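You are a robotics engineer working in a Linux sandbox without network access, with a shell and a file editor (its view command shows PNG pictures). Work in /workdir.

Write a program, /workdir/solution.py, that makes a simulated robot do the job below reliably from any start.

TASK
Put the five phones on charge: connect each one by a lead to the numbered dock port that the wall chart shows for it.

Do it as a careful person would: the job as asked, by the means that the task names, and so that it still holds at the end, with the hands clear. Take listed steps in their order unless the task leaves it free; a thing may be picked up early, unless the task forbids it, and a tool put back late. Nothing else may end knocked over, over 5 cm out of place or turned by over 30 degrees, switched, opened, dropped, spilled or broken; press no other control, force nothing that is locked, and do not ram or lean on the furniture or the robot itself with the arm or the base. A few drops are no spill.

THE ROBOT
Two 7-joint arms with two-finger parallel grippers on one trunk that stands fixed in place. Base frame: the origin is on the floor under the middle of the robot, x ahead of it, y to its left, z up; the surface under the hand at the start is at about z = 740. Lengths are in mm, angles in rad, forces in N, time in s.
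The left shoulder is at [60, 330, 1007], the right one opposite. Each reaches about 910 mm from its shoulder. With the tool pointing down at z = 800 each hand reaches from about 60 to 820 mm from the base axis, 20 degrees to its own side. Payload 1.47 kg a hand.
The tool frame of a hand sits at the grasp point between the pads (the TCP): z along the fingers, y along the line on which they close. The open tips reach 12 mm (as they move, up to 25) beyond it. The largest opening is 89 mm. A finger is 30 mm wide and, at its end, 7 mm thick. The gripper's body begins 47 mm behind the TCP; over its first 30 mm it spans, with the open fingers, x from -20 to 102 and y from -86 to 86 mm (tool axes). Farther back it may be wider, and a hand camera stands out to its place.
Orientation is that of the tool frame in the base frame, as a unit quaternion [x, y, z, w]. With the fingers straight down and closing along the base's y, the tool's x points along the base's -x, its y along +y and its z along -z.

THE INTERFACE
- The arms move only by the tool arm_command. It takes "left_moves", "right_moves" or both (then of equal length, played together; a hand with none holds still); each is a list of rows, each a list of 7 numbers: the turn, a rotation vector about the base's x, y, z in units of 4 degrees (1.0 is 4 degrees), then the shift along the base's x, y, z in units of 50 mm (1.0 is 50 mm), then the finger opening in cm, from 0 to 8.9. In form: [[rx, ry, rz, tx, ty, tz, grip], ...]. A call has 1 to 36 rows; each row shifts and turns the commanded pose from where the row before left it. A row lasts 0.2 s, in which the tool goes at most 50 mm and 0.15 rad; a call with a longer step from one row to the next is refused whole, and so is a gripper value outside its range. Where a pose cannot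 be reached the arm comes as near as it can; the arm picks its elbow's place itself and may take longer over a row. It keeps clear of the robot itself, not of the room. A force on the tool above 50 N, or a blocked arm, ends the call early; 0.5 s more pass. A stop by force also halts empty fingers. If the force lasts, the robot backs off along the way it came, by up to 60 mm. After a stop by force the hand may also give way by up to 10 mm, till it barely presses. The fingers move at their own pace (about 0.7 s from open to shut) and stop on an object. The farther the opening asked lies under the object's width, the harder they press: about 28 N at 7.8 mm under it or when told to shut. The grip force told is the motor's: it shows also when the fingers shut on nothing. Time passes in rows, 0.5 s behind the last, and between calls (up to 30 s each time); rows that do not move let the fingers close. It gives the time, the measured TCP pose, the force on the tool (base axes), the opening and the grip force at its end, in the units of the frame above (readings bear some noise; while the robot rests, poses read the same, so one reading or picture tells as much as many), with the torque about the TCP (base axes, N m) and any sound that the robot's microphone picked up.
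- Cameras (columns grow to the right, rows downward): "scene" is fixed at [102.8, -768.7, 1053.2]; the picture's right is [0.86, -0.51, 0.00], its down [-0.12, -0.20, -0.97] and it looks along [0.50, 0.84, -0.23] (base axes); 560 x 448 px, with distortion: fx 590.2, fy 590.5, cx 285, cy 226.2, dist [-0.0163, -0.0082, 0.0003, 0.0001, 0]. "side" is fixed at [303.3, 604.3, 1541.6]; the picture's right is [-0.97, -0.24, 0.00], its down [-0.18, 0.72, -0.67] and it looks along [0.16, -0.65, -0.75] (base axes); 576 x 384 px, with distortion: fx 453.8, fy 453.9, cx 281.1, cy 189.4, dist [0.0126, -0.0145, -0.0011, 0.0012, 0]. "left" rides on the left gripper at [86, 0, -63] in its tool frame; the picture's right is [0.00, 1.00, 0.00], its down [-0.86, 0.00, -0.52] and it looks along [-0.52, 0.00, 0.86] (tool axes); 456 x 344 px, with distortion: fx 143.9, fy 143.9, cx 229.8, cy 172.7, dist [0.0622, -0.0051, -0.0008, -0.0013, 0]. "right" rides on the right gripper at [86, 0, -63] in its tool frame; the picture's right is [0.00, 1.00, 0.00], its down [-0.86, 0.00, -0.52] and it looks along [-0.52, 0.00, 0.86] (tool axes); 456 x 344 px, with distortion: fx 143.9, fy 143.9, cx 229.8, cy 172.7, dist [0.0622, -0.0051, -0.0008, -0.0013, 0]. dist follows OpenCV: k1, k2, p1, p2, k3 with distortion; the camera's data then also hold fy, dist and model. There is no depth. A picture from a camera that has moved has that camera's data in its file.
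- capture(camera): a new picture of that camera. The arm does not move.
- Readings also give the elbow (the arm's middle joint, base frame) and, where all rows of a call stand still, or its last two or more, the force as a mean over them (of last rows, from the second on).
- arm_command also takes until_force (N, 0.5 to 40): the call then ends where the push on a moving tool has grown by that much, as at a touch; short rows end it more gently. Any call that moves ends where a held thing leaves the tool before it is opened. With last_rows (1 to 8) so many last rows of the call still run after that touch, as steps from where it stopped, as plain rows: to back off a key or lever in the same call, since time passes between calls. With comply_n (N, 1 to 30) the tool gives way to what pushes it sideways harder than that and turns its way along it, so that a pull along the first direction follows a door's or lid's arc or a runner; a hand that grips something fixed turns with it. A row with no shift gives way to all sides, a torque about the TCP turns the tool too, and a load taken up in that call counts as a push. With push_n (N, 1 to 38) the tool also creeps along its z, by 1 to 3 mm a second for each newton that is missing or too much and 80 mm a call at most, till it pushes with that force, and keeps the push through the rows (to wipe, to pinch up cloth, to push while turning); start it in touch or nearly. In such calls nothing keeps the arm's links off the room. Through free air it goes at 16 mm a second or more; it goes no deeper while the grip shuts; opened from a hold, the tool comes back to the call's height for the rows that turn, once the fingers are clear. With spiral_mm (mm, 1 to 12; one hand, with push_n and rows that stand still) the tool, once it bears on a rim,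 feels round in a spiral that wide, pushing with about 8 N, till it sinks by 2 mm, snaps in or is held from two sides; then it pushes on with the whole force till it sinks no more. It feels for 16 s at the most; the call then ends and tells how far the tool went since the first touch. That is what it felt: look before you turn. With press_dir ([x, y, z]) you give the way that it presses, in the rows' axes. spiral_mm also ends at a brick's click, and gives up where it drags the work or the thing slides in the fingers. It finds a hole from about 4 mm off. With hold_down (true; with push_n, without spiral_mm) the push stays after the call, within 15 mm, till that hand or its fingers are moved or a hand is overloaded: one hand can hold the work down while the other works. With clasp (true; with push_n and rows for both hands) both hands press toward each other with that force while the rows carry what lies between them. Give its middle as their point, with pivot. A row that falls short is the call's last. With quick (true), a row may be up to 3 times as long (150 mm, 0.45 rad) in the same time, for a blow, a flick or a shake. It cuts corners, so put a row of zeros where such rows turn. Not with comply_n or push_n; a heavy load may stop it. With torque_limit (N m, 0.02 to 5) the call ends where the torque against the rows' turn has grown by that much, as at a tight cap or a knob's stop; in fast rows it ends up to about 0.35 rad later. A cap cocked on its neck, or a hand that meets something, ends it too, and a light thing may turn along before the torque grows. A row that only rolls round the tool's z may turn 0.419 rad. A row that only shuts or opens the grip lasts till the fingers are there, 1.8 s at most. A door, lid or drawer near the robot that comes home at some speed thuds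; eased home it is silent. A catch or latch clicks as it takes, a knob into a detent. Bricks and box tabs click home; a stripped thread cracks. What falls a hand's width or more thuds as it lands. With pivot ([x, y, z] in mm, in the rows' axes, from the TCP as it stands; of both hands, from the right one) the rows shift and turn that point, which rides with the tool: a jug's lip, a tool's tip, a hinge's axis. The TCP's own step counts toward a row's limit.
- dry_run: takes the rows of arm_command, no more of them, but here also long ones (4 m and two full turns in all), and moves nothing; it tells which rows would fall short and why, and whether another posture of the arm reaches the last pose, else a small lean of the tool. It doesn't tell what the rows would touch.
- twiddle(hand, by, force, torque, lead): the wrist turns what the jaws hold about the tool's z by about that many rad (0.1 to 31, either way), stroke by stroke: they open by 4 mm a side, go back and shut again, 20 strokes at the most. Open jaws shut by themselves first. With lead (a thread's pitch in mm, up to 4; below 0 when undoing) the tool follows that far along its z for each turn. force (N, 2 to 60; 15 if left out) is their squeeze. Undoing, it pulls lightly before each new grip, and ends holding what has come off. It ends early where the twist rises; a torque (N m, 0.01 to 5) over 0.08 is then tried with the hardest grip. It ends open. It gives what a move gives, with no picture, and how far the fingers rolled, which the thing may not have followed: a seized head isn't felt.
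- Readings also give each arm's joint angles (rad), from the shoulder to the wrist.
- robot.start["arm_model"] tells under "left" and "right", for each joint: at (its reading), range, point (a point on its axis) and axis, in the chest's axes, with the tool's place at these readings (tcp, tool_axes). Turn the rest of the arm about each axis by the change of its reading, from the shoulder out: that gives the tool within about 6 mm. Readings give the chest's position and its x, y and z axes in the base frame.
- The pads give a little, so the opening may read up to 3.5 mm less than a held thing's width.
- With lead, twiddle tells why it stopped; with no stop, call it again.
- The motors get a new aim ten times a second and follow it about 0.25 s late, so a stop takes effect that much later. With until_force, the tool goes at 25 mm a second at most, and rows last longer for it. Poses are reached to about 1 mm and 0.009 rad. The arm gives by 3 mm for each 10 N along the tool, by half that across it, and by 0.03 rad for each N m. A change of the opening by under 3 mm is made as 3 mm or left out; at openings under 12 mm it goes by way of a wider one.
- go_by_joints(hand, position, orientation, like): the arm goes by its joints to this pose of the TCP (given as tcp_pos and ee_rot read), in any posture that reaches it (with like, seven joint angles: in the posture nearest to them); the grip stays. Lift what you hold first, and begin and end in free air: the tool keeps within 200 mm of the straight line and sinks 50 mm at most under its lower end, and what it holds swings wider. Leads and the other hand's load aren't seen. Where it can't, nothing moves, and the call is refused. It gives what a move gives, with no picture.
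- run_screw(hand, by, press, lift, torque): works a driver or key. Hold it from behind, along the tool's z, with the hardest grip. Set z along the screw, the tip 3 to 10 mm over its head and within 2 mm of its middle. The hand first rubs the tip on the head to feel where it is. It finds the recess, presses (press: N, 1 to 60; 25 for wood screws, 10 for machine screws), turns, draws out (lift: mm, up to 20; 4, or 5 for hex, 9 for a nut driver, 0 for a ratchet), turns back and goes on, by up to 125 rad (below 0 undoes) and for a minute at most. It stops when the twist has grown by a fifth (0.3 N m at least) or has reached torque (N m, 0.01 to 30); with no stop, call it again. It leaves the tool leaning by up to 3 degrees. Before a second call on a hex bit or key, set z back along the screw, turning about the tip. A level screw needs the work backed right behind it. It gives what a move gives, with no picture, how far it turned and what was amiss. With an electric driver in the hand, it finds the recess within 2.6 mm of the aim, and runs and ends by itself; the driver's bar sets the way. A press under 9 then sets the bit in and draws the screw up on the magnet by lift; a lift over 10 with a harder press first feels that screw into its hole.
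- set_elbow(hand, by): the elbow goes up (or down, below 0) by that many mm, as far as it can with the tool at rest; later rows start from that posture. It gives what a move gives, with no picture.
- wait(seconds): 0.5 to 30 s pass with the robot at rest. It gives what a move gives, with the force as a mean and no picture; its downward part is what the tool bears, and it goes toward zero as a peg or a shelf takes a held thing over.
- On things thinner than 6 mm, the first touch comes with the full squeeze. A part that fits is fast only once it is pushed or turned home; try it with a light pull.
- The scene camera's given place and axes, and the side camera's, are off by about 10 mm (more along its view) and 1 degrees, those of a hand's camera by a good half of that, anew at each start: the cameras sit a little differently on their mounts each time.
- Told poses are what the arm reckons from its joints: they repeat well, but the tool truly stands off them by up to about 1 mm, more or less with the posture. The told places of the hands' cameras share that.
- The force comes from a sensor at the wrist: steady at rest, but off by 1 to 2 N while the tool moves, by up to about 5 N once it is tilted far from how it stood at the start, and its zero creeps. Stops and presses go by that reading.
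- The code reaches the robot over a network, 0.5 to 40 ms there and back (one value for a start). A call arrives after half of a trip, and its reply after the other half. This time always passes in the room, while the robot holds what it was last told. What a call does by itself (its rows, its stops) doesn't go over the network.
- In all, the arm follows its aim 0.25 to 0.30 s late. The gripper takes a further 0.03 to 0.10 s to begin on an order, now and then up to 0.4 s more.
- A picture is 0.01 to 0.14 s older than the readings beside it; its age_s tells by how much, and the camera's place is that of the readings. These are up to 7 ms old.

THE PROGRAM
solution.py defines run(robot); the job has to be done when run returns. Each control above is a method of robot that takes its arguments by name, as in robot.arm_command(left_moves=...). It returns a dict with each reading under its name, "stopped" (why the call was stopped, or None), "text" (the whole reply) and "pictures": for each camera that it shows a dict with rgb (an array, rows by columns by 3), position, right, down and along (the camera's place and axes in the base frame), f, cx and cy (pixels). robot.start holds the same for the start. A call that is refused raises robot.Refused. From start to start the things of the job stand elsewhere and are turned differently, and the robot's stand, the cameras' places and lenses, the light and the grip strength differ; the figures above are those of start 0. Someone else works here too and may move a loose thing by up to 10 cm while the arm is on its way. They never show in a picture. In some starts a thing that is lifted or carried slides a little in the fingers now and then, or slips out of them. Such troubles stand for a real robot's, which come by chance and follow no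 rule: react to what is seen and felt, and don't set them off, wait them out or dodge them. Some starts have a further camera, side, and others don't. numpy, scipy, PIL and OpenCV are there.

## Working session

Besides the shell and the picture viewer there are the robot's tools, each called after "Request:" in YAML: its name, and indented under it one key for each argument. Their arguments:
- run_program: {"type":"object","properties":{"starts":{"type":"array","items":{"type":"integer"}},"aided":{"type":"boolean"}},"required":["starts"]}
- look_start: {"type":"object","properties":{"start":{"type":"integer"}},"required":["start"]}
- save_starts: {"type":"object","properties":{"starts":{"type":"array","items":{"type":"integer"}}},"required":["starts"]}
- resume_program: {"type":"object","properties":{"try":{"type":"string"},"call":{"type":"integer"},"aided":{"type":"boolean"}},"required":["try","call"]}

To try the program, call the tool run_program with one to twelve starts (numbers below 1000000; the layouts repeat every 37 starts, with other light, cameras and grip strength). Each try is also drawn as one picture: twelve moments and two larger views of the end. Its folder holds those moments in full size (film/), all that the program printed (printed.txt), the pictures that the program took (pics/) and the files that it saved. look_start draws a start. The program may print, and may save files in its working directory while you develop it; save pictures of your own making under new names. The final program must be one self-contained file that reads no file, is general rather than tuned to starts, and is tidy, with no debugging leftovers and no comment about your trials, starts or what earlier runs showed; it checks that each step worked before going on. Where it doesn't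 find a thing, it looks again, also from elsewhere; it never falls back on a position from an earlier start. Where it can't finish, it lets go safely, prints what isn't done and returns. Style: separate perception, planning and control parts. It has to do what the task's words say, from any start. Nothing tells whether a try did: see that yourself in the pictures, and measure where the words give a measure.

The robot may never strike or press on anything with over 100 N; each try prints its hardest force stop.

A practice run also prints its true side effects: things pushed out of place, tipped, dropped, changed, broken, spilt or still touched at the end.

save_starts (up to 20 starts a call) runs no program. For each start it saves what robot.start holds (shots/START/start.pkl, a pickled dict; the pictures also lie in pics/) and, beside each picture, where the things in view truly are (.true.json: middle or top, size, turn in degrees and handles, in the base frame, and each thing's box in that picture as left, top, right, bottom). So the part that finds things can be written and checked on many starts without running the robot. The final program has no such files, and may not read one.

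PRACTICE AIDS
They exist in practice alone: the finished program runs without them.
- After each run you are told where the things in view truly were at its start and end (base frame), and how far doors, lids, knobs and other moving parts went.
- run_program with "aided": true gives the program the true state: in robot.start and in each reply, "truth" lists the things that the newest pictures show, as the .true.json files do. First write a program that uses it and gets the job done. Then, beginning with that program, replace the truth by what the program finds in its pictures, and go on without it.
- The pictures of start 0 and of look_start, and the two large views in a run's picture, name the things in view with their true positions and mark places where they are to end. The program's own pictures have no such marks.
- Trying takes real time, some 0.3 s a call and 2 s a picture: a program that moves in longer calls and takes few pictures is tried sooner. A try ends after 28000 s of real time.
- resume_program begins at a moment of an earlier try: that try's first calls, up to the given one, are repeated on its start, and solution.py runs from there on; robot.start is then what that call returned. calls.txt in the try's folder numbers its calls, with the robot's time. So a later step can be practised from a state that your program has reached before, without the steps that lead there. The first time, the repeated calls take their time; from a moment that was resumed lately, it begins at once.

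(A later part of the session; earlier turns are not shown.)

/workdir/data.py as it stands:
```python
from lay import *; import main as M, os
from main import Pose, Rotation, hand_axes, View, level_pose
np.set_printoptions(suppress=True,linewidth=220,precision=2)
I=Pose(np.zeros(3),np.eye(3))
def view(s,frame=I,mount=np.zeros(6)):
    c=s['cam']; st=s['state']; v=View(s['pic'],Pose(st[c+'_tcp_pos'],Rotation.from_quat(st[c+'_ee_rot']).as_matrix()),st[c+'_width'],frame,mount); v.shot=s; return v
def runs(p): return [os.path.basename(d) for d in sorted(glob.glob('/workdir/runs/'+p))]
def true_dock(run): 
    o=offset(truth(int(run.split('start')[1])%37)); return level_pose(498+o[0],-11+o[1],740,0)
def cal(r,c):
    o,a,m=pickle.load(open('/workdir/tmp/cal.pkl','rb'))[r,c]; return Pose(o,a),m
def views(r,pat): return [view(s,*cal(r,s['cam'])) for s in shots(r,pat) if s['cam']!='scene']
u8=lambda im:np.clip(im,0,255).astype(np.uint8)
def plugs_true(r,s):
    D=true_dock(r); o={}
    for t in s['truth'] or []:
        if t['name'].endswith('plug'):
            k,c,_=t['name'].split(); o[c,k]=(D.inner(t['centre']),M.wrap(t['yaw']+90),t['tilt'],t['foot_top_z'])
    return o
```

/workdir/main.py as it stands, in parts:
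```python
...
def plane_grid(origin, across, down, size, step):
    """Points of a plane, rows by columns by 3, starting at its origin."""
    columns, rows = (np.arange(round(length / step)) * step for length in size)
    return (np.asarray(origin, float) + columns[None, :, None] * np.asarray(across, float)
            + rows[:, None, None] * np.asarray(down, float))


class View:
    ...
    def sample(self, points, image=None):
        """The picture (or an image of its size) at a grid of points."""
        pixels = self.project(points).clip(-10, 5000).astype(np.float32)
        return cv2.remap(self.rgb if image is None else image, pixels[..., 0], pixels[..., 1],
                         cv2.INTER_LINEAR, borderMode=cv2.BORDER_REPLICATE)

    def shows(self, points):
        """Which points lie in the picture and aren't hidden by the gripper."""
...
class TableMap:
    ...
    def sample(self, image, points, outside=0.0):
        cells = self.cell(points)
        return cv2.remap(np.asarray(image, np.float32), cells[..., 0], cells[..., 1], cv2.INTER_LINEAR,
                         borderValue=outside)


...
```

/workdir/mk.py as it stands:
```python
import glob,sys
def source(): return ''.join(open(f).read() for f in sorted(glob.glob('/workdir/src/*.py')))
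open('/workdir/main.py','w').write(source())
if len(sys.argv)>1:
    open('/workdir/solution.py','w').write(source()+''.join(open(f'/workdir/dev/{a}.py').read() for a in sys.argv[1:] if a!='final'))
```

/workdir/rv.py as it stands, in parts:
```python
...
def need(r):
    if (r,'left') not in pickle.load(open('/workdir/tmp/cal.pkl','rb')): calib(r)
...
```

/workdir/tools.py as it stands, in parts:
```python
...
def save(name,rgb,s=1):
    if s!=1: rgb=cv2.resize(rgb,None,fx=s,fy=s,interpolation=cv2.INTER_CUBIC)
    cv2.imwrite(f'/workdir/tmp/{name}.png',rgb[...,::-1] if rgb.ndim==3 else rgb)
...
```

```bash
cd /workdir && python mk.py dbg wrap && cat sm.py && python -c "import solution"
```

```text
import sys,glob,re
for d in sorted(glob.glob('/workdir/runs/'+sys.argv[1])):
    print('==',d.split('/')[-1]); out=''
    for l in open(d+'/log.txt'):
        l=l.rstrip()
        if l.startswith('   #'):
            if 'pop' in l or 'passed its limit' in l or 'out of reach' in l or 'left the' in l or 'thud' in l or 'block' in l: out+=' !!'+l.split()[0]+' '+re.sub(r'.* q (\[.*?\]|\S+) ','',l)[:70]
            continue
        if l.startswith(('dock','cal','chart','HELD','JOINT')) and '-v' not in sys.argv: continue
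        if l.startswith('STATE') and '-s' not in sys.argv:
            w=[x for x in l[6:].split(' | ') if '?' in x]
            if w: out+=' MISSING '+' '.join(w)
            continue
        l=re.sub(r"(\w\w)\w+ lead's (\w)\w+ plug into (phone . from the left|port .)",lambda m:m[1]+m[2].upper() if l.startswith('TASK') else '',l)
        l=re.sub(r'\s+',' ',l).replace('[ ','[').replace(' ]',']').replace('. ',' ').replace('.]',']').replace(' 0]',']').replace('[740.0, 749.0]','').replace('[740.0, 748.0]','').replace('INSPECT True','I').replace('crowding','c').replace('width','w').replace('None','')
        if l.startswith(('TASK','STATE','REAL','Not','Stop','Trace')): print(out); out=l.replace('TASK ','')
        else: out+=' '+l
    print(out)
```

Request:
run_program:
  starts: [21,10,34,101]
  aided: true

```text
start 21: the program ran to its end; ended at 819 s after 460 calls; force stops 0; side effects: none; picture: runs/020_start21/film.png
truly, at the start (base frame, mm): white charging lead middle [347.0, 225.0, 742.0]; wide white plug middle [465.0, 228.0, 744.0], turned -102.0 degrees; slim white plug middle [454.0, 175.0, 744.0], turned -102.0 degrees; black charging lead middle [438.0, 142.0, 743.0]; wide black plug middle [527.0, 213.0, 744.0], turned -61.0 degrees; slim black plug middle [553.0, 166.0, 744.0], turned -61.0 degrees; purple charging lead middle [433.0, 28.0, 743.0]; wide purple plug middle [518.0, 109.0, 744.0], turned -58.0 degrees; slim purple plug middle [545.0, 64.0, 744.0], turned -63.0 degrees; pink charging lead middle [397.0, -32.0, 743.0]; wide pink plug middle [513.0, -21.0, 745.0], turned -94.0 degrees; slim pink plug middle [507.0, -74.0, 744.0], turned -99.0 degrees; grey charging lead middle [398.0, -231.0, 742.0];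 wide grey plug middle [485.0, -152.0, 744.0], turned -61.0 degrees; round grey plug middle [515.0, -197.0, 744.0], turned -61.0 degrees; yellow cased phone middle [660.0, -117.0, 789.0], turned -90.0 degrees
truly, at the end (base frame, mm): white charging lead middle [493.0, 222.0, 760.0]; wide white plug middle [583.0, 143.0, 760.0], turned -90.0 degrees; slim white plug middle [588.0, 299.0, 788.0], turned -89.0 degrees; black charging lead middle [508.0, 66.0, 766.0]; wide black plug middle [584.0, -65.0, 760.0], turned -91.0 degrees; slim black plug middle [588.0, 195.0, 789.0], turned -89.0 degrees; purple charging lead middle [512.0, 113.0, 760.0]; wide purple plug middle [584.0, 247.0, 760.0], turned -90.0 degrees; slim purple plug middle [588.0, 91.0, 789.0], turned -90.0 degrees; pink charging lead middle [510.0, -50.0, 762.0]; wide pink plug middle [584.0, -169.0, 760.0], turned -91.0 degrees; slim pink plug middle [588.0, -14.0, 789.0], turned -89.0 degrees; grey charging lead middle [480.0, -45.0, 752.0]; wide grey plug middle [584.0, 39.0, 760.0], turned -89.0 degrees; round grey plug middle [590.0, -117.0, 789.0], turned -90.0 degrees; swab tube middle [362.0, 533.0, 780.0], turned -90.0 degrees

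start 10: the program ran to its end; ended at 595 s after 327 calls; force stops 0; side effects: none; picture: runs/020_start10/film.png
truly, at the start (base frame, mm): white charging lead middle [348.0, 118.0, 743.0]; wide white plug middle [463.0, 141.0, 745.0], turned -91.0 degrees; slim white plug middle [461.0, 92.0, 744.0], turned -91.0 degrees; black charging lead middle [416.0, 121.0, 743.0]; wide black plug middle [530.0, 96.0, 744.0], turned -113.0 degrees; slim black plug middle [508.0, 46.0, 744.0], turned -115.0 degrees; purple charging lead middle [436.0, -43.0, 743.0]; wide purple plug middle [536.0, -15.0, 744.0], turned -68.0 degrees; slim purple plug middle [556.0, -65.0, 744.0], turned -68.0 degrees; pink charging lead middle [367.0, -84.0, 742.0]; wide pink plug middle [473.0, -31.0, 744.0], turned -77.0 degrees; slim pink plug middle [485.0, -84.0, 744.0], turned -77.0 degrees; grey charging lead middle [371.0, -303.0, 742.0]; wide grey plug middle [445.0, -212.0, 744.0], turned -53.0 degrees; round grey plug middle [482.0, -253.0, 744.0], turned -53.0 degrees; screen spray middle [362.0, 267.0, 793.0], turned -90.0 degrees
truly, at the end (base frame, mm): white charging lead middle [409.0, 215.0, 744.0]; wide white plug middle [521.0, 248.0, 744.0], turned -86.0 degrees; slim white plug middle [525.0, 197.0, 744.0], turned -86.0 degrees; black charging lead middle [403.0, 191.0, 744.0]; wide black plug middle [523.0, 148.0, 745.0], turned -115.0 degrees; slim black plug middle [485.0, 146.0, 744.0], turned -90.0 degrees; purple charging lead middle [422.0, 22.0, 742.0]; wide purple plug middle [536.0, 28.0, 744.0], turned -73.0 degrees; slim purple plug middle [525.0, -10.0, 744.0], turned -63.0 degrees; pink charging lead middle [411.0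, -93.0, 742.0]; wide pink plug middle [527.0, -61.0, 744.0], turned -90.0 degrees; slim pink plug middle [525.0, -113.0, 744.0], turned -87.0 degrees; grey charging lead middle [410.0, -189.0, 742.0]; wide grey plug middle [526.0, -165.0, 744.0], turned -88.0 degrees; round grey plug middle [527.0, -216.0, 744.0], turned -90.0 degrees; swab tube middle [362.0, 433.0, 780.0], turned -90.0 degrees

start 34: the program ran to its end; ended at 809 s after 469 calls; force stops 0; side effects: none; picture: runs/020_start34/film.png
truly, at the start (base frame, mm): white charging lead middle [323.0, 271.0, 742.0]; wide white plug middle [445.0, 278.0, 744.0], turned -113.0 degrees; slim white plug middle [424.0, 228.0, 744.0], turned -113.0 degrees; black charging lead middle [300.0, 160.0, 742.0]; wide black plug middle [417.0, 145.0, 744.0], turned -110.0 degrees; slim black plug middle [398.0, 95.0, 744.0], turned -110.0 degrees; purple charging lead middle [333.0, 14.0, 742.0]; wide purple plug middle [446.0, 46.0, 744.0], turned -87.0 degrees; slim purple plug middle [448.0, -8.0, 744.0], turned -87.0 degrees; pink charging lead middle [259.0, -25.0, 743.0]; wide pink plug middle [371.0, 10.0, 744.0], turned -86.0 degrees; slim pink plug middle [375.0, -44.0, 744.0], turned -86.0 degrees; grey charging lead middle [338.0, -274.0, 742.0]; wide grey plug middle [423.0, -192.0, 744.0], turned -59.0 degrees; round grey plug middle [454.0, -236.0, 744.0], turned -59.0 degrees; yellow cased phone middle [560.0, -167.0, 789.0], turned -90.0 degrees
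truly, at the end (base frame, mm): white charging lead middle [396.0, 177.0, 761.0]; wide white plug middle [484.0, 93.0, 760.0], turned -90.0 degrees; slim white plug middle [488.0, 249.0, 789.0], turned -90.0 degrees; black charging lead middle [414.0, 18.0, 763.0]; wide black plug middle [484.0, -115.0, 760.0], turned -91.0 degrees; slim black plug middle [488.0, 145.0, 789.0], turned -90.0 degrees; purple charging lead middle [377.0, 115.0, 757.0]; wide purple plug middle [483.0, 197.0, 760.0], turned -90.0 degrees; slim purple plug middle [487.0, 41.0, 789.0], turned -90.0 degrees; pink charging lead middle [391.0, -119.0, 758.0]; wide pink plug middle [483.0, -218.0, 760.0], turned -93.0 degrees; slim pink plug middle [488.0, -63.0, 789.0], turned -90.0 degrees; grey charging lead middle [384.0, -112.0, 754.0]; wide grey plug middle [484.0, -11.0, 760.0], turned -89.0 degrees; round grey plug middle [491.0, -167.0, 789.0], turned -90.0 degrees; dust brush middle [262.0, 430.0, 784.0], turned -90.0 degrees

start 101: the program ran to its end; ended at 880 s after 517 calls; force stops 0; side effects: none; picture: runs/020_start101/film.png
truly, at the start (base frame, mm): white charging lead middle [376.0, 148.0, 743.0]; wide white plug middle [453.0, 238.0, 744.0], turned -54.0 degrees; slim white plug middle [483.0, 193.0, 744.0], turned -54.0 degrees; black charging lead middle [349.0, 65.0, 743.0]; wide black plug middle [436.0, 144.0, 745.0], turned -61.0 degrees; slim black plug middle [461.0, 97.0, 744.0], turned -62.0 degrees; purple charging lead middle [363.0, -12.0, 742.0]; wide purple plug middle [474.0, 28.0, 744.0], turned -84.0 degrees; slim purple plug middle [480.0, -26.0, 744.0], turned -84.0 degrees; pink charging lead middle [363.0,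 -165.0, 742.0]; wide pink plug middle [447.0, -83.0, 744.0], turned -62.0 degrees; slim pink plug middle [475.0, -129.0, 744.0], turned -56.0 degrees; grey charging lead middle [285.0, -205.0, 742.0]; wide grey plug middle [395.0, -165.0, 744.0], turned -79.0 degrees; round grey plug middle [406.0, -209.0, 744.0], turned -76.0 degrees; screen spray middle [312.0, 317.0, 793.0], turned -90.0 degrees
truly, at the end (base frame, mm): white charging lead middle [432.0, 182.0, 790.0]; wide white plug middle [533.0, 94.0, 761.0], turned -94.0 degrees; slim white plug middle [536.0, 247.0, 788.0], turned -84.0 degrees; black charging lead middle [389.0, 126.0, 789.0]; wide black plug middle [370.0, 209.0, 762.0], turned -70.0 degrees; slim black plug middle [538.0, 145.0, 789.0], turned -90.0 degrees; purple charging lead middle [403.0, 22.0, 756.0]; wide purple plug middle [450.0, 115.0, 744.0], turned -60.0 degrees; slim purple plug middle [538.0, 41.0, 789.0], turned -90.0 degrees; pink charging lead middle [381.0, -46.0, 753.0]; wide pink plug middle [420.0, 26.0, 744.0], turned -75.0 degrees; slim pink plug middle [538.0, -63.0, 789.0], turned -90.0 degrees; grey charging lead middle [428.0, -100.0, 760.0]; wide grey plug middle [534.0, -11.0, 760.0], turned -89.0 degrees; round grey plug middle [542.0, -167.0, 789.0], turned -90.0 degrees; swab tube middle [312.0, 483.0, 780.0], turned -90.0 degrees
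```

```bash
cd /workdir && python sm.py '020_start10' -s; python sm.py '020_start101' -s
```

```text
== 020_start10

STATE whS -137,153,-2<bl | whW -136,201,-2<bl | blS -90,109,-24 | blW -68,158,-22 | puS -43,-4,20 | puW -63,46,20 | piS -113,-23,14<pu | piW -126,30,16<pu | grR -118,-192,38 | grW -154,-151,38
whW [-72 312] I [-135.8 201.5] -1 0.92 err [1.6 0.9] 0 [740.0, 751.0] RELAY to [-72 312] rest 1.0 w 16.0 c 0 run 42.0
STATE whS -137,152,-2<bl WRONG(array([-124.4, 156.3, 6]), -27.0) | whW -71,312,0<bl WRONG(array([-72.7, 307.1, 6]), 23.0) | blS -90,109,-24 WRONG(array([-90.5, 108.2, 5]), -37.0) | blW -68,158,-22 WRONG(array([-76.4, 151.1, 5]), -57.0) | puS -43,-4,20 | puW -63,46,20 | piS -113,-23,14<pu | piW -126,30,16<pu | grR -118,-192,38 | grW -154,-151,38
piS [-72 -52] I [-111.5 -22.9] 15 0.87 err [-1.5 0.6] -2  RELAY to [-72 -52] rest 0.9 w 12.2 c 0 run -36.0
STATE whS -137,152,-2<bl WRONG(array([-124.4, 156.3, 6]), -27.0) | whW -71,312,0<bl WRONG(array([-72.7, 307.1, 6]), 23.0) | blS -90,109,-24 WRONG(array([-90.5, 108.2, 5]), -37.0) | blW -68,158,-22 WRONG(array([-76.4, 151.1, 5]), -57.0) | puS -43,-4,20 WRONG(array([-36., -2., 5]), 15.0) | puW -63,46,20 | piS -72,-52,0<pu | piW -125,29,14<pu | grR -118,-192,38 | grW -154,-151,38
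grW [-72 -104] I [-152.9 -151.6] 37 0.78 err [0.1 1.3] 0  RELAY to [-72 -104] rest 0.9 w 16.0 c 0 run 0.0
STATE whS -137,152,-2<bl WRONG(array([-124.4, 156.3, 6]), -27.0) | whW -71,312,0<bl WRONG(array([-72.7, 307.1, 6]), 23.0) | blS -90,109,-24 WRONG(array([-90.5, 108.2, 5]), -37.0) | blW -68,158,-22 WRONG(array([-76.4, 151.1, 5]), -57.0) | puS -43,-4,20 WRONG(array([-36., -2., 5]), 15.0) | puW -63,46,20 | piS -72,-52,0<pu | piW -125,29,14<pu | grR -117,-192,36 WRONG(array([-112.8, -193.7, 5]), 10.0) | grW -71,-104,1
puW [-125 101.7] I [-62.3 45.9] 21 0.76 err [0.5 -0] 1  RELAY to [-135 101.7] rest 1.0 w 16.0 c 0 run 0.0
STATE whS -137,152,-2<bl WRONG(array([-124.4, 156.3, 6]), -27.0) | whW -71,312,0<bl WRONG(array([-72.7, 307.1, 6]), 23.0) | blS -90,109,-24 WRONG(array([-90.5, 108.2, 5]), -38.0) | blW -68,158,-22 WRONG(array([-76.4, 151.1, 5]), -57.0) | puS -36,-2,14 | puW -135,102,0 WRONG(array([-125.6, 105.3, 5]), 38.0) | piS -72,-52,0<pu | piW -125,29,14<pu | grR -117,-192,36 WRONG(array([-112.8, -193.7, 5]), 10.0) | grW -71,-104,1
puS [-98.5 54.2] I [-37.4 -1.7] 13 0.76 err [0.3 -0.4] 0  RELAY to [-88.5 66.2] rest 1.0 w 12.2 c 0 run 0.0
STATE whS -137,152,-2<bl WRONG(array([-124.4, 156.3, 6]), -27.0) | whW -71,312,0<bl WRONG(array([-72.7, 307.1, 6]), 23.0) | blS -90,109,-24 WRONG(array([-90.5, 108.2, 5]), -38.0) | blW -68,158,-22 WRONG(array([-76.4, 151.1, 5]), -57.0) | puS -88,66,0 WRONG(array([-85.7, 65.2, 5]), 27.0) | puW -126,104,38 | piS -72,-52,0<pu | piW -125,29,14<pu | grR -117,-192,36 WRONG(array([-112.8, -193.7, 5]), 10.0) | grW -71,-104,1
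grR [-72 -156] I [-113.2 -194.1] 10 0.53 err [0.5 0.3] 0  RELAY to [-72 -156] rest 0.8 w 9.2 c 0 run 0.0
STATE whS -137,152,-2<bl WRONG(array([-124.4, 156.3, 6]), -27.0) | whW -71,312,0<bl WRONG(array([-72.7, 307.1, 6]), 23.0) | blS -90,109,-24 WRONG(array([-90.5, 108.2, 5]), -38.0) | blW -68,158,-22 WRONG(array([-76.4, 151.1, 5]), -57.0) | puS -88,66,0 WRONG(array([-85.7, 65.2, 5]), 27.0) | puW -126,104,38 | piS -72,-52,0<pu | piW -125,29,14<pu | grR -72,-156,0 | grW -71,-104,1
piW [-72 0] I [-124.6 29.9] 11 0.82 err [-0.2 0.5] 0  RELAY to [-72 0] rest 1.0 w 16.0 c 1 run -24.0
STATE whS -137,152,-2<bl WRONG(array([-124.4, 156.3, 6]), -27.0) | whW -71,312,0<bl WRONG(array([-72.7, 307.1, 6]), 23.0) | blS -90,109,-24 WRONG(array([-90.5, 108.2, 5]), -38.0) | blW -68,158,-22 WRONG(array([-76.4, 151.1, 5]), -57.0) | puS -88,66,0 WRONG(array([-84.7, 67.2, 5]), 28.0) | puW -126,104,38 | piS -74,-51,0<pu | piW -71,-0,-0<pu | grR -72,-156,0 | grW -71,-104,1
puS [-72 52] I [-86 67.1] 28 0.77 err [1.2 -0.5] 0  RELAY to [-72 52] rest 1.2 w 12.2 c 0 run 0.0
STATE whS -137,152,-2<bl WRONG(array([-124.4, 156.3, 6]), -27.0) | whW -71,312,0<bl WRONG(array([-72.7, 307.1, 6]), 23.0) | blS -90,109,-24 WRONG(array([-90.5, 108.2, 5]), -38.0) | blW -68,158,-22 WRONG(array([-76.4, 151.1, 5]), -57.0) | puS -72,52,0 WRONG(array([-72.8, 51.1, 5]), 20.0) | puW -127,105,38 | piS -74,-51,0<pu | piW -71,-0,-0<pu | grR -72,-156,0 | grW -71,-104,1
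blW [-98.5 134] I [-76.4 151.8] -56 0.84 err [0.6 -0.3] -1  RELAY to [-108.5 138] rest 0.9 w 16.0 c 0 run 0.0
STATE whS -137,152,-2<bl WRONG(array([-123.4, 156.3, 5]), -24.0) | whW -71,312,0<bl WRONG(array([-83.8, 283.2, 5]), 18.0) | blS -92,110,-38 | blW -108,138,1 WRONG(array([-96.5, 131.2, 7]), -30.0) | puS -72,52,0 WRONG(array([-72.8, 51.1, 5]), 20.0) | puW -127,105,38 | piS -74,-51,0<pu | piW -71,-0,-0<pu | grR -72,-156,0 | grW -71,-104,1
whS [-72 260] I [-123.9 156.7] -24 0.71 err [0.6 -0.1] 0  RELAY to [-115 220.7] CORD [-223.7 194.8] rest 1.3 w 3.1 c 0 run 0.0
STATE whS -125,177,-30<bl | whW -89,284,10<bl | blS -102,126,-62 WRONG(array([-102.5, 122.2, 5]), -49.0) | blW -104,141,-40 | puS -74,51,18 | puW -132,117,44 | piS -74,-52,4<pu | piW -72,-1,0<pu | grR -72,-156,-4 | grW -72,-104,2
whW [-72 312] I [-88 283.4] 9 0.92 err [2.2 0.4] 0  RELAY to [-72 312] rest 1.0 w 16.0 c 0 run 0.0
STATE whS -125,177,-30<bl | whW -72,313,0<bl WRONG(array([-70.7, 311.1, 6]), 14.0) | blS -102,126,-62 WRONG(array([-102.5, 122.2, 5]), -49.0) | blW -104,141,-40 | puS -74,51,18 | puW -132,117,44 | piS -74,-52,4<pu | piW -72,-1,0<pu | grR -72,-156,-4 | grW -72,-104,2
puW [-72 104] I [-131.5 117.3] 44 0.84 err [0.1] 2  RELAY to [-62 92] rest 1.0 w 16.0 c 0 run 0.0
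STATE whS -125,177,-30<bl | whW -72,313,0<bl WRONG(array([-70.7, 311.1, 6]), 15.0) | blS -102,126,-62 WRONG(array([-101.5, 121.2, 5]), -47.0) | blW -104,141,-40 | puS -74,52,18 | puW -62,92,0 | piS -74,-52,4<pu | piW -72,-1,0<pu | grR -72,-156,-4 | grW -72,-104,2
blS [-125 138.3] INSPECT False [-101.8 126.3] -62 0.98 err [4.6 -2.1] 15 
STATE whS -121,178,-26<bl | whW -74,311,16<bl | blS -102,127,-64 WRONG(array([-101.5, 121.2, 5]), -47.0) | blW -103,141,-46 | puS -74,51,26 | puW -64,91,4 | piS -73,-52,2<pu | piW -72,-1,2<pu | grR -72,-156,-4 | grW -72,-104,0
blW [-98.5 156.8] I [-102.1 141.7] -46 0.9 err [1.5 0.9] 2 [739.0, 753.0] RELAY to [-165 156.8] CORD [-155.6 238.3] FLIP rest 1.1 w 3.1 c 13 run 0.0
STATE whS -191,175,10<bl | whW -223,252,26<bl | blS -148,145,-22 | blW -163,158,-2 | puS -74,51,26 | puW -64,91,4 | piS -73,-52,4<pu | piW -72,-0,2<pu | grR -72,-155,2 | grW -72,-104,2
whW [-72 312] I [-220.6 252.7] 26 0.9 err [1.9 0.2] 0 [740.0, 750.0] RELAY to [-72 312] rest 1.1 w 16.0 c 0 run 0.0
STATE whS -189,175,6<bl WRONG(array([-146.2, 182.4, 5]), -22.0) | whW -71,312,0<bl | blS -148,145,-22 WRONG(array([-147.4, 138.4, 5]), -39.0) | blW -163,158,-2 WRONG(array([-135.4, 149.4, 7]), -49.0) | puS -74,51,26 | puW -64,91,4 | piS -73,-52,4<pu | piW -72,-0,2<pu | grR -72,-155,2 | grW -72,-104,2
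whS [-72 260] I [-147.4 182.2] -22 0.81 err [1 0.6] 0  RELAY to [-72 260] rest 1.2 w 12.2 c 8 run 48.0
STATE whS -70,259,-0<bl | whW -71,312,0<bl | blS -148,145,-22 WRONG(array([-156.5, 130.4, 5]), -50.0) | blW -163,158,-2 WRONG(array([-136.4, 150.4, 6]), -71.0) | puS -74,51,26 | puW -64,91,4 | piS -73,-52,4<pu | piW -72,-0,2<pu | grR -72,-155,2 | grW -72,-104,2
blW [-125 208] I [-156.5 132.1] -49 0.64 err [-0.6 27.2] -22 [740.0, 750.0] RELAY to [-115 208] rest 0.9 w 12.2 c 0 run -24.0
STATE whS -73,258,4<bl | whW -78,309,6<bl | blS -113,207,2 | blW -75,210,-24 | puS -74,51,26 | puW -63,89,16 | piS -73,-52,4<pu | piW -72,-1,2<pu | grR -72,-156,-4 | grW -72,-104,2
Stopped: dev abort.
Not done: .
Not done: .
Not done: .
Not done: .
Not done: .
Not done: .
Not done: .
Not done: .
Not done: .
Not done: .
REAL 697 cpu 39
== 020_start101

STATE whS -65,204,34 | whW -96,249,36 | blS -87,108,28<wh | blW -114,155,30<wh | puS -68,-15,8<bl | puW -74,38,6<bl | piS -72,-118,34<gr | piW -102,-72,28<gr | grR -144,-198,14 | grW -154,-154,12
grW [-72 -141.8] I [-152.2 -154.2] 10 0.81 err [-0.1 0.3] 1  RELAY to [-62 -141.8] rest 1.1 w 15.9 c 0 run -30.0
STATE whS -65,204,34 | whW -96,249,36 | blS -87,108,28<wh | blW -114,155,30<wh | puS -68,-15,8<bl | puW -74,38,6<bl | piS -72,-118,34<gr WRONG(array([-70.2, -113.2, 4.8]), 37.0) | piW -102,-72,28<gr | grR -143,-198,14 | grW -62,-142,0
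whW [-72 312] I [-95.1 248.2] 35 0.94 err [2 -0.5] 1  RELAY to [-72 312] rest 1.3 w 15.9 c 0 run 0.0
STATE whS -64,203,34 | whW -72,313,0 WRONG(array([-84.1, 296.9, 4.8]), 41.0) | blS -87,108,28<wh | blW -114,155,30<wh WRONG(array([-110.5, 150.9, 5.8]), 4.0) | puS -68,-15,8<bl | puW -74,38,6<bl | piS -72,-118,34<gr WRONG(array([-70.2, -113.2, 4.8]), 37.0) | piW -102,-72,28<gr | grR -143,-198,14 | grW -62,-142,0
whS [-72 260] I [-64.3 203.6] 37 0.92 err [0.9 -0.4] 0  RELAY to [-72 256] rest 1.1 w 12.6 c 0 run 0.0
STATE whS -71,257,1 WRONG(array([-63.2, 258.8, 4.8]), 28.0) | whW -86,297,42 | blS -87,108,28<wh | blW -114,155,30<wh WRONG(array([-115.3, 197 , 5.8]), 22.0) | puS -68,-15,8<bl | puW -74,38,6<bl | piS -72,-118,34<gr WRONG(array([-70.2, -113.2, 4.8]), 37.0) | piW -102,-72,28<gr | grR -143,-198,14 | grW -62,-142,0
blW [-98.5 206.9] I [-117 196.9] 22 0.83 err [1.5 -0.6] 0 [740.0, 750.0] RELAY to [-88.5 198.9] rest 1.2 w 15.9 c 0 run 12.0
STATE whS -71,257,1 WRONG(array([-65.2, 259.8, 4.8]), 37.0) | whW -86,297,42 | blS -86,108,26<wh | blW -88,199,0<wh | puS -68,-15,8<bl | puW -74,38,6<bl | piS -72,-118,34<gr WRONG(array([-70.2, -113.2, 4.8]), 37.0) | piW -102,-72,28<gr | grR -143,-198,14 | grW -62,-142,0
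blS [-72 156] I [-85.7 107.5] 23 0.76 err [1.2 -0.1] 1  RELAY to [-72 156] rest 1.1 w 12.6 c 0 run 0.0
STATE whS -71,257,1 WRONG(array([-65.2, 259.8, 4.8]), 37.0) | whW -86,297,42 | blS -72,156,0<wh | blW -90,198,6<wh | puS -68,-15,8<bl | puW -74,38,6<bl | piS -72,-118,34<gr WRONG(array([-70.2, -113.2, 4.8]), 37.0) | piW -102,-72,28<gr | grR -143,-198,14 | grW -62,-142,0
puW [-72 104] I [-74.3 38.5] 7 0.73 err [1.5 0.1] -1  RELAY to [-72 104] rest 1.2 w 15.9 c 0 run 0.0
STATE whS -71,257,1 WRONG(array([-65.2, 259.8, 4.8]), 37.0) | whW -86,297,42 | blS -72,156,0<wh | blW -90,198,6<wh | puS -68,-15,6<bl | puW -71,104,-0<bl | piS -72,-118,34<gr WRONG(array([-70.2, -113.2, 4.8]), 37.0) | piW -102,-72,28<gr | grR -143,-198,14 | grW -62,-142,0
puS [-72 52] I [-67.4 -14.8] 3 0.75 err [0.4 -0.5] 0  RELAY to [-72 52] rest 1.2 w 12.6 c 0 run 0.0
STATE whS -71,257,1 WRONG(array([-65.2, 259.8, 4.8]), 37.0) | whW -86,297,42 | blS -72,156,0<wh | blW -90,198,6<wh | puS -71,52,0<bl | puW -73,105,12<bl | piS -72,-118,34<gr WRONG(array([-70.2, -113.2, 4.8]), 37.0) | piW -102,-72,28<gr | grR -143,-198,14 | grW -62,-142,0
piW [-72 0] I [-101.2 -72.3] 28 0.86 err [1.1 -0.3] 0  RELAY to [-72 0] rest 0.9 w 15.9 c 0 run 0.0
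STATE whS -71,257,1 WRONG(array([-65.2, 259.8, 4.8]), 37.0) | whW -86,297,42 | blS -72,156,0<wh | blW -90,198,6<wh | puS -71,52,0<bl | puW -73,105,12<bl | piS -71,-114,36<gr WRONG(array([-63.2, -112.2, 4.8]), 18.0) | piW -72,-1,0<gr WRONG(array([-69.9, -0.2, 4.8]), 17.0) | grR -143,-198,14 WRONG(array([-135.5, -208 , 4.8]), -28.0) | grW -62,-142,0 WRONG(array([-69.3, -138.2, 5.8]), -24.0)
piS [-72 -52] I [-64.1 -112.3] 19 0.87 err [0.9 -0.2] -1  RELAY to [-72 -52] rest 1.3 w 12.6 c 0 run 18.0
STATE whS -71,257,1 WRONG(array([-65.2, 259.8, 4.8]), 37.0) | whW -86,297,42 | blS -72,156,0<wh | blW -90,198,6<wh | puS -71,52,0<bl | puW -73,105,12<bl | piS -72,-52,0<gr | piW -72,-0,18<gr | grR -143,-198,14 WRONG(array([-135.5, -208 , 4.8]), -33.0) | grW -62,-142,0 WRONG(array([-83.3, -137.1, 4.8]), -33.0)
grW [-72 -104] I [-84.6 -137.2] -33 0.83 err [1.1 0.8] 0  RELAY to [-72 -104] rest 1.0 w 15.9 c 0 run 0.0
STATE whS -71,257,1 WRONG(array([-65.2, 259.8, 4.8]), 37.0) | whW -86,297,42 | blS -72,156,0<wh | blW -90,198,6<wh | puS -71,52,0<bl | puW -73,105,12<bl | piS -72,-52,0<gr WRONG(array([-68 , -51.2, 4.8]), 17.0) | piW -72,-0,18<gr | grR -137,-208,-32 | grW -73,-104,0
grR [-72 -156] I [-136.9 -207.8] -34 0.69 err [1.3 0.6] 0  RELAY to [-72 -156] rest 1.2 w 9.2 c 0 run 0.0
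STATE whS -71,257,1 WRONG(array([-65.2, 259.8, 4.8]), 37.0) | whW -86,297,42 | blS -72,156,0<wh | blW -90,198,6<wh | puS -71,52,0<bl | puW -73,105,12<bl | piS -72,-52,0<gr WRONG(array([-68 , -51.2, 4.8]), 17.0) | piW -72,-0,18<gr | grR -73,-156,-0 | grW -73,-103,-4
whW [-72 312] I [-85.8 295.8] 41 0.93 err [2 -0.4] -1  RELAY to [-72 312] rest 1.2 w 15.9 c 0 run 0.0
STATE whS -66,259,42 | whW -74,312,24 | blS -72,157,10<wh | blW -90,199,8<wh | puS -72,51,6<bl | puW -73,103,12<bl | piS -69,-52,18<gr | piW -74,-1,24<gr | grR -73,-156,0 | grW -71,-103,-8
grR  I [-72.6 -155.5] 0 0.61 err [1.3 -0.7] -1  GRIP rest 1.1 w 9.2 c 0 run 0.0 SEATED (0, 0) [14.2 0.3 -0.3]
STATE whS -66,259,42 | whW -74,312,24 | blS -72,157,10<wh | blW -90,199,8<wh | puS -72,51,6<bl | puW -73,103,12<bl | piS -69,-52,18<gr | piW -74,-1,24<gr | grW -71,-102,-6 WRONG(array([-59.2, -96.2, 4.8]), 2.0)
piS  I [-68.4 -51.2] 17 0.87 err [0.4 -0.1] 0  GRIP rest 1.1 w 12.6 c 0 run 0.0 SEATED (0, 0) [7 0.4 -0.1]
STATE whS -66,259,42 | whW -74,312,24 | blS -72,157,10<wh | blW -90,199,8<wh | puS -72,51,6<bl | puW -73,103,12<bl | piW -73,-1,22<gr WRONG(array([-65.9, 3.8, 4.8]), 9.0) | grW -71,-102,-6 WRONG(array([-59.2, -96.2, 4.8]), 2.0)
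piW [-125 0] I [-66.8 3.5] 9 0.85 err [1 0.1] 0  RELAY to [-125 0] rest 1.4 w 15.9 c 0 run 0.0
STATE whS -66,259,42 | whW -74,312,24 | blS -72,157,10<wh | blW -90,199,8<wh | puS -72,51,6<bl | puW -73,103,12<bl | piW -127,0,-0<gr WRONG(array([-107.8, 21.9, 4.8]), 34.0) | grW -71,-102,-6 WRONG(array([-57.2, -95.2, 4.8]), 4.0)
grW  I [-58.2 -95] 4 0.79 err [1 -0.3] 0  GRIP rest 1.0 w 15.9 c 0 run 0.0 SEATED (0, 0) [8.8 -0 0.2]
STATE whS -66,259,42 | whW -74,312,24 | blS -72,157,10<wh | blW -90,199,8<wh | puS -72,51,6<bl WRONG(array([-65.7, 53.8, 4.8]), 10.0) | puW -73,103,12<bl | piW -127,0,-0<gr WRONG(array([-96.8, 38.9, 4.8]), 10.0)
piW  I [-97.8 38.7] 10 0.89 err [1] 0  RELAY to [-125 0] CORD [-203.4 4.5] rest 1.1 w 1.9 c 5 run 0.0
STATE whS -66,259,42 | whW -73,312,24 | blS -72,156,10<wh | blW -90,198,8<wh | puS -68,54,10<bl | puW -73,103,12<bl | piW -131,34,16<gr
piW  I [-130.1 33.9] 15 0.9 err [1.3 -0.2] 0  RELAY to [-125 0] CORD [-213.9 4.8] rest 0.9 w 2.2 c 0 run 0.0
STATE whS -66,259,42 | whW -73,312,24 | blS -72,156,10<wh | blW -91,198,8<wh | puS -67,54,8<bl | puW -72,103,12<bl | piW -122,37,12<gr
piW  I [-120.6 36.7] 12 0.89 err [0.9 0.1] 0  RELAY to [-125 0] CORD [-222.6 1.4] rest 1.0 w 1.9 c 0 run 0.0
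STATE whS -65,259,42 | whW -73,312,24 | blS -72,156,10<wh | blW -90,198,8<wh | puS -67,54,4<bl | puW -73,103,12<bl | piW -134,32,24<gr
blS  I [-71.3 155.9] 10 0.77 err [0.8 -0.2] 0  GRIP rest 1.0 w 12.6 c 0 run 0.0 SEATED (0, 0) [6.6 -0.6 0.3]
STATE whS -65,259,42 | whW -73,312,24 | blW -91,198,8<wh WRONG(array([-85.3, 201.9, 5.8]), -2.0) | puS -67,54,4<bl | puW -73,103,12<bl | piW -134,32,24<gr
whS  I [-64.8 258.4] 42 0.92 err [1.5 -0.8] 0  GRIP rest 1.0 w 12.6 c 0 run 0.0 SEATED (0, 0) [6.3 -0.3 0.4]
STATE whW -73,311,26 WRONG(array([-68 , 313.8, 4.8]), 25.0) | blW -91,198,8<wh WRONG(array([-36.3, 230.7, 6.8]), 14.0) | puS -67,54,4<bl | puW -73,103,12<bl | piW -134,32,24<gr
puW [-125 104] I [-71.7 103] 11 0.8 err [1 -0.4] 0  RELAY to [-125 100] rest 1.0 w 15.9 c 0 run 0.0
STATE whW -73,311,26 WRONG(array([-68 , 313.8, 4.8]), 25.0) | blW -91,198,8<wh WRONG(array([-36.3, 230.7, 6.8]), 14.0) | puS -66,54,6<bl | puW -125,100,-0<bl | piW -134,32,24<gr WRONG(array([-128.8, 35 , 4.8]), 15.0)
whW  I [-69.6 312.9] 25 0.93 err [1.8 0.2] 0  GRIP rest 1.0 w 15.9 c 0 run 0.0 SEATED (0, 0) [6.3 0.3 0.5]
STATE blW -91,198,8<wh WRONG(array([-30.3, 229.7, 5.8]), 25.0) | puS -66,54,6<bl | puW -125,100,-0<bl | piW -134,32,24<gr WRONG(array([-128.8, 35 , 4.8]), 15.0)
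puS  I [-69.8 54.4] 8 0.75 err [1.1 0.3] -1  GRIP rest 1.2 w 12.6 c 0 run 0.0 SEATED (0, 0) [7.4 -0.4 -0.2]
STATE blW -91,198,8<wh WRONG(array([-30.3, 229.7, 5.8]), 25.0) | puW -126,100,0<bl WRONG(array([-96.5, 125.9, 4.8]), 30.0) | piW -134,32,24<gr WRONG(array([-126.8, 37 , 4.8]), 15.0)
blW  I [-30.7 228.9] 25 0.88 err [0.7 0.6] 0 [740.0, 750.0] RELAY to [-145 220] CORD [-64.2 213.2] rest 0.9 w 2.2 c 0 run 0.0
STATE blW ?[-176.3 220.1 22.8] | puW -99,126,30<bl | piW -129,37,14<gr
Stopped: dev abort.
Not done: .
Not done: .
Not done: .
REAL 1093 cpu 49
```

```bash
cd /workdir && python sm.py '020_start21' ; python sm.py '020_start34'; cat t_seq.py rv.py
```

```text
== 020_start21

blW [-125 113.4] I [-71.2 173.5] 29 0.82 err [0.4 -1] 0  RELAY to [-155 101.4] rest 0.4 w 15.9 c 0 run 0.0
whW [-72 312] I [-133.6 188.8] -12 0.89 err [1.4 -0.7] 0  RELAY to [-72 312] rest 0.5 w 15.9 c 0 run 0.0
whS [-72 260] I [-142.1 140.9] -31 0.87 err [0.3 -1] 0  RELAY to [-72 260] rest 0.8 w 12.7 c 0 run -6.0
blW [-125 208] I [-125.6 119.3] 14 0.77 err [1.1 -0.8] 0  RELAY to [-125 208] rest 0.3 w 15.9 c 0 run 0.0
piW [-72 -8.3] I [-85.1 -60.5] -4 0.82 err [1 -0.6] 0  RELAY to [-62 -24.3] rest 0.4 w 15.9 c 0 run 0.0
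piS [-72 -52] I [-91 -112.8] -9 0.81 err [1.1 -1.2] 1  RELAY to [-72 -60] rest 0.6 w 12.4 c 0 run 0.0
grW [-72 -104] I [-113.7 -190.8] 29 0.73 err [0.7 -1.9] 0  RELAY to [-72 -104] rest 0.7 w 15.9 c 0 run 0.0
grR [-72 -156] I [-81.6 -236.7] -3 0.54 err [2.6 -1.3] 0  RELAY to [-72 -156] rest 0.7 w 9.2 c 0 run 0.0
blS [-72 156] I [-46.4 127.1] 22 0.75 err [0.5 -1.5] 0  RELAY to [-72 156] rest 0.3 w 12.4 c 0 run 0.0
puW [-72 104] I [-80.7 69.5] 32 0.78 err [0.9 -1.3] 0  RELAY to [-72 104] rest 0.4 w 15.9 c 0 run 0.0
puS [-72 52] I [-52.2 24.2] 32 0.77 err [0.1 -1.6] -1  RELAY to [-72 52] rest 0.3 w 12.4 c 0 run 0.0
piW [-72 0] I [-73.5 -21.3] -7 0.86 err [0.4 -0.8] -1  RELAY to [-72 0] rest 0.4 w 15.9 c 0 run 0.0
grR  I [-71.6 -156.6] 3 0.53 err [1.5 -0.6] 0  GRIP rest 0.6 w 8.9 c 0 run 0.0 SEATED (0, 0) [12.2 -0.7 0.1]
piS  I [-70.9 -61] 3 0.83 err [0.7 -1.1] 0  GRIP rest 0.5 w 12.7 c 0 run 0.0 SEATED (0, 0) [6.6 -0.7 0.7]
piW  I [-61.9 3.9] -5 0.83 err [0.7 -1] -1 [740.0, 750.0] GRIP rest 0.5 w 15.9 c 0 run 0.0 SEATED (0, 0) [6.3 0 -0]
grW  I [-62.3 -99.5] 8 0.8 err [1 -0.8] 0  GRIP rest 0.6 w 15.9 c 0 run 0.0 SEATED (0, 0) [8.3 -0.3 0.1]
puS  I [-39.4 70.6] 53 0.78 err [0.3 0.1] 0  GRIP rest 0.5 w 12.4 c 0 run 0.0 SEATED (0, 0) [6 0.1 -0.1]
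blS  I [-70.7 155.2] 19 0.73 err [1.2 -0.8] 0  GRIP rest 0.4 w 12.4 c 0 run 0.0 SEATED (0, 0) [6.4 -0.2]
puW  I [-78.9 90.2] 46 0.79 err [0.2 -0.7] 0  GRIP rest 0.4 w 15.9 c 0 run 0.0 SEATED (0, 0) [7.3 -0.3 0.5]
blW  I [-115 222.6] 38 0.82 err [1.3 -0.8] 0  GRIP rest 0.6 w 15.9 c 0 run 0.0 SEATED (0, 0) [8.3 -0.2 0.3]
whS  I [-72.9 260.5] 0 0.94 err [0.5 -0.6] 0  GRIP rest 0.4 w 12.4 c 0 run 0.0 SEATED (0, 0) [7 -0.3 -0.5]
whW  I [-62.9 318.7] 7 0.94 err [1.3 -1] 0  GRIP rest 0.4 w 15.9 c 0 run 0.0 SEATED (0, 0) [7.1 -0.2 0.4]
REAL 1050 cpu 37
== 020_start34

piW [-72 -16] I [-127 20.7] 4 0.82 err [0.5 1] 0  RELAY to [-62 -32] rest 1.3 w 16.0 c 0 run 0.0
piS [-72 -52] I [-119.4 -34.9] 22 0.82 err [0.7 0.3] -2  RELAY to [-72 -68] rest 1.0 w 12.5 c 0 run -18.0
grW [-72 -104] I [-75.1 -182] 31 0.74 err [0.3 1.6] 0  RELAY to [-72 -108] rest 0.9 w 16.0 c 0 run 0.0
grR [-72 -156] I [-42.6 -226.1] 7 0.52 err [-1.2 1.5] -1  RELAY to [-72 -156] rest 1.1 w 9.2 c 0 run 0.0
blW [-125 208] I [-80.6 157.3] -20 0.78 err [1 -0.5] 0  RELAY to [-125 208] rest 1.3 w 16.0 c 0 run 0.0
blS [-72 156] I [-99.7 106.4] -21 0.74 err [0.5 0.4] 1  RELAY to [-72 156] rest 1.2 w 12.5 c 0 run 0.0
puW [-72 104] I [-51.8 56.5] 2 0.79 err [0.5 0.8] 1  RELAY to [-72 104] rest 1.1 w 16.0 c 0 run 0.0
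puS [-72 52] I [-49.5 3] 2 0.76 err [-0.1 0.4] 1  RELAY to [-72 52] rest 1.1 w 12.5 c 0 run 0.0
piW [-72 0] I [-61.7 -30.2] -16 0.85 err [-0.3 0.6] 0  RELAY to [-72 0] rest 0.9 w 16.0 c 0 run 0.0
whW [-72 312] I [-52.1 288.6] -23 0.93 err [0.7 1] 0  RELAY to [-72 312] rest 1.2 w 16.0 c 0 run 0.0
whS [-72 260] I [-73.4 239.6] -23 0.9 err [1 0.3] 0  RELAY to [-72 260] rest 1.4 w 12.5 c 0 run 0.0
piS [-72 -52] I [-71.9 -67.9] -3 0.8 err [-0.2 1.3] 0  RELAY to [-72 -52] rest 1.4 w 12.5 c 0 run 0.0
grR  I [-71 -156.6] 10 0.51 err [-0.3 1.1] 0  GRIP rest 1.0 w 8.8 c 0 run 0.0 SEATED (0, 0) [13.7 0.1 0.7]
piS  I [-73 -51.8] 0 0.82 err [0 0.3] 0  GRIP rest 1.0 w 12.5 c 0 run 0.0 SEATED (0, 0) [6.6 0.3 -0.1]
piW  I [-63.1 6.3] 5 0.8 err [0.6 1] 0  GRIP rest 0.9 w 16.0 c 0 run 0.0 SEATED (0, 0) [6.2 -0.2]
grW  I [-64.8 -104.7] 6 0.75 err [-1.2 2.2] 0  GRIP rest 0.9 w 16.0 c 0 run 0.0 SEATED (0, 0) [9.6 -0]
puS  I [-69.6 51.2] 14 0.72 err [0.3 0.1] 0  GRIP rest 1.2 w 12.5 c 0 run 0.0 SEATED (0, 0) [6.4 -0.7 0.4]
blS  I [-72.8 155.7] 2 0.72 err [1 0.7] 0  GRIP rest 1.2 w 12.5 c 0 run 0.0 SEATED (0, 0) [6.8 -0.3 0.1]
puW  I [-69.3 107.6] 10 0.79 err [1.2 -0.4] 0  GRIP rest 1.2 w 16.0 c 0 run 0.0 SEATED (0, 0) [7.8 -0.3 0.2]
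blW  I [-95.5 232] 33 0.8 err [1.3 -0.1] 0  GRIP rest 1.0 w 16.0 c 0 run 0.0 SEATED (0, 0) [7.2 -0.2 0.3]
whS  I [-70.8 259.6] 0 0.89 err [1.5 0.8] 0  GRIP rest 1.0 w 12.5 c 0 run 0.0 SEATED (0, 0) [7.1 0 -0.4]
whW  !!#414 left hand out of reach, approached as far as the arm can: row 2 (row 2 I [-69.6 313] -5 0.93 err [0.6 0.5] -1  GRIP rest 1.2 w 16.0 c 0 run 0.0 SEATED (0, 1.4) [7.7 0 2.1]
REAL 985 cpu 33
from rv import *
r=sys.argv[1]; need(r); ims=[]
cx,cy=[float(a) for a in sys.argv[2].split(',')]
for n in sys.argv[3:]:
    v,=views(r,f'{int(n):03d}_*')
    g=M.plane_grid([cx+150,cy+160,4],[0,-1,0],[-1,0,0],(320,300),0.8)
    im=u8(v.sample(g)); im=np.ascontiguousarray(im); cv2.putText(im,n,(4,16),0,.6,(255,0,0),2); ims.append(im)
save('a',grid(ims,3))
from data import *
import re,sys
def calib(r):
    out={}
    for c in('left','right'):
        V=[view(s) for s in shots(r,f'*{c}_calibrate_arm')][-6:]
        F,m,e=M.calibrate(V[:-1],V[-1],true_dock(r)); out[r,c]=(F.origin,F.axes,m)
    p=pickle.load(open('/workdir/tmp/cal.pkl','rb')); p.update(out); pickle.dump(p,open('/workdir/tmp/cal.pkl','wb'))
def need(r):
    if (r,'left') not in pickle.load(open('/workdir/tmp/cal.pkl','rb')): calib(r)
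def top(V,step=1.6):
    g=M.plane_grid([50,340,20],[0,-1,0],[-1,0,0],(640,290),step)
    Y=np.array([v.camera.origin[1] for v in V]); k=np.abs(g[...,1][...,None]-Y).argmin(-1)
    im=np.zeros(g.shape)
    for i,v in enumerate(V): im[k==i]=v.sample(g)[k==i]
    return u8(im)
if __name__=='__main__':
    r=runs(sys.argv[1])[-1]; need(r); V=views(r,'*survey'); a,b=int(sys.argv[2]),int(sys.argv[3])
    save('a',grid([top(V[4*i:4*i+4]) for i in range(a,min(b,len(V)//4))],3))
```

```bash
cd /workdir && ls runs/020_start10 | grep shot | sed 's/shot_//;s/.pkl//' | tr '\n' ' ' | cut -c 300-; echo;  ls runs/020_start101 | grep shot | sed 's/shot_//;s/.pkl//' | tr '\n' ' ' | cut -c 300-; cat > t_top.py <<'EOF'
from rv import *
# usage: t_top.py run item...   item = shot number or a-b range (mosaic)
r=sys.argv[1]; need(r); ims=[]
for it in sys.argv[2:]:
    a,*b=it.split('-'); V=[v for n in range(int(a),int((b or [a])[0])+1) for v in views(r,f'{n:03d}_*')]
    if b:
        g=M.plane_grid([20,370,4],[0,-1,0],[-1,0,0],(640,320),1.0)
        k=np.argmin([np.linalg.norm(g-v.camera.origin,axis=-1)+1000*~v.shows(g) for v in V],0); im=np.zeros(g.shape)
        for i,v in enumerate(V): im[k==i]=v.sample(g)[k==i]
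    else:
        v,=V; y=v.camera.origin[1]
        im=v.sample(M.plane_grid([20,y+160,4],[0,-1,0],[-1,0,0],(320,320),1.0))
    im=np.ascontiguousarray(u8(im)); cv2.putText(im,it,(4,16),0,.6,(255,0,0),2); ims.append(im)
rows=[[]]
for im in ims:
    if sum(i.shape[1] for i in rows[-1])+im.shape[1]>1280: rows.append([])
    rows[-1].append(im)
out=np.zeros((320*len(rows),1280,3),np.uint8)
for i,row in enumerate(rows): x=np.hstack(row); out[320*i:320*i+320,:x.shape[1]]=x
save('a',out)
EOF
```

```text
_right_calibrate_arm 015_right_read_assignment 016_right_survey 017_right_survey 018_left_survey 019_left_survey 020_left_survey 021_left_survey 022_right_survey 023_right_survey 024_left_inspect 025_right_inspect 026_right_inspect 027_left_inspect 028_left_inspect 029_right_inspect 030_right_inspect 031_left_inspect 032_left_inspect 033_left_inspect 034_left_survey 035_left_survey 036_right_survey 037_right_survey 038_left_inspect 039_left_inspect 040_left_inspect 041_left_survey 042_left_survey 043_right_survey 044_right_survey 045_left_inspect 046_left_survey 047_left_survey 048_right_survey 049_right_survey 050_left_inspect 051_left_inspect 052_left_inspect 053_left_inspect 054_left_survey 055_left_survey 056_right_survey 057_right_survey 

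_right_calibrate_arm 015_right_read_assignment 016_right_survey 017_right_survey 018_left_survey 019_left_survey 020_left_survey 021_left_survey 022_right_survey 023_right_survey 024_right_inspect 025_left_inspect 026_left_inspect 027_left_inspect 028_left_inspect 029_left_inspect 030_left_inspect 031_left_inspect 032_right_inspect 033_right_inspect 034_right_inspect 035_right_inspect 036_left_inspect 037_left_survey 038_left_survey 039_right_survey 040_right_survey 041_right_inspect 042_right_pre 043_right_inspect 044_right_pre 045_right_inspect 046_right_inspect 047_right_pre 048_right_inspect 049_right_inspect 050_right_survey 051_right_survey 052_left_survey 053_left_survey 054_right_inspect 055_left_survey 056_left_survey 057_right_survey 058_right_survey 059_right_inspect 060_right_survey 061_right_survey 062_left_survey 063_left_survey 064_left_inspect 065_left_pre 066_left_inspect 067_left_pre 068_left_inspect 069_left_inspect 070_left_pre 071_left_inspect 072_left_pre 073_left_inspect 074_left_inspect 075_left_survey 076_left_survey 077_right_survey 078_right_survey 079_right_survey 080_right_survey 081_left_survey 082_left_survey 083_left_survey 084_left_survey 085_left_survey 086_left_survey 087_right_survey 088_right_survey 
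```

```bash
cd /workdir && python t_top.py 020_start10 16-19 20-23 24 27 31 32 33 34-37 39 41-44 46-49 52 53 54-57
```

```text
(no output)
```

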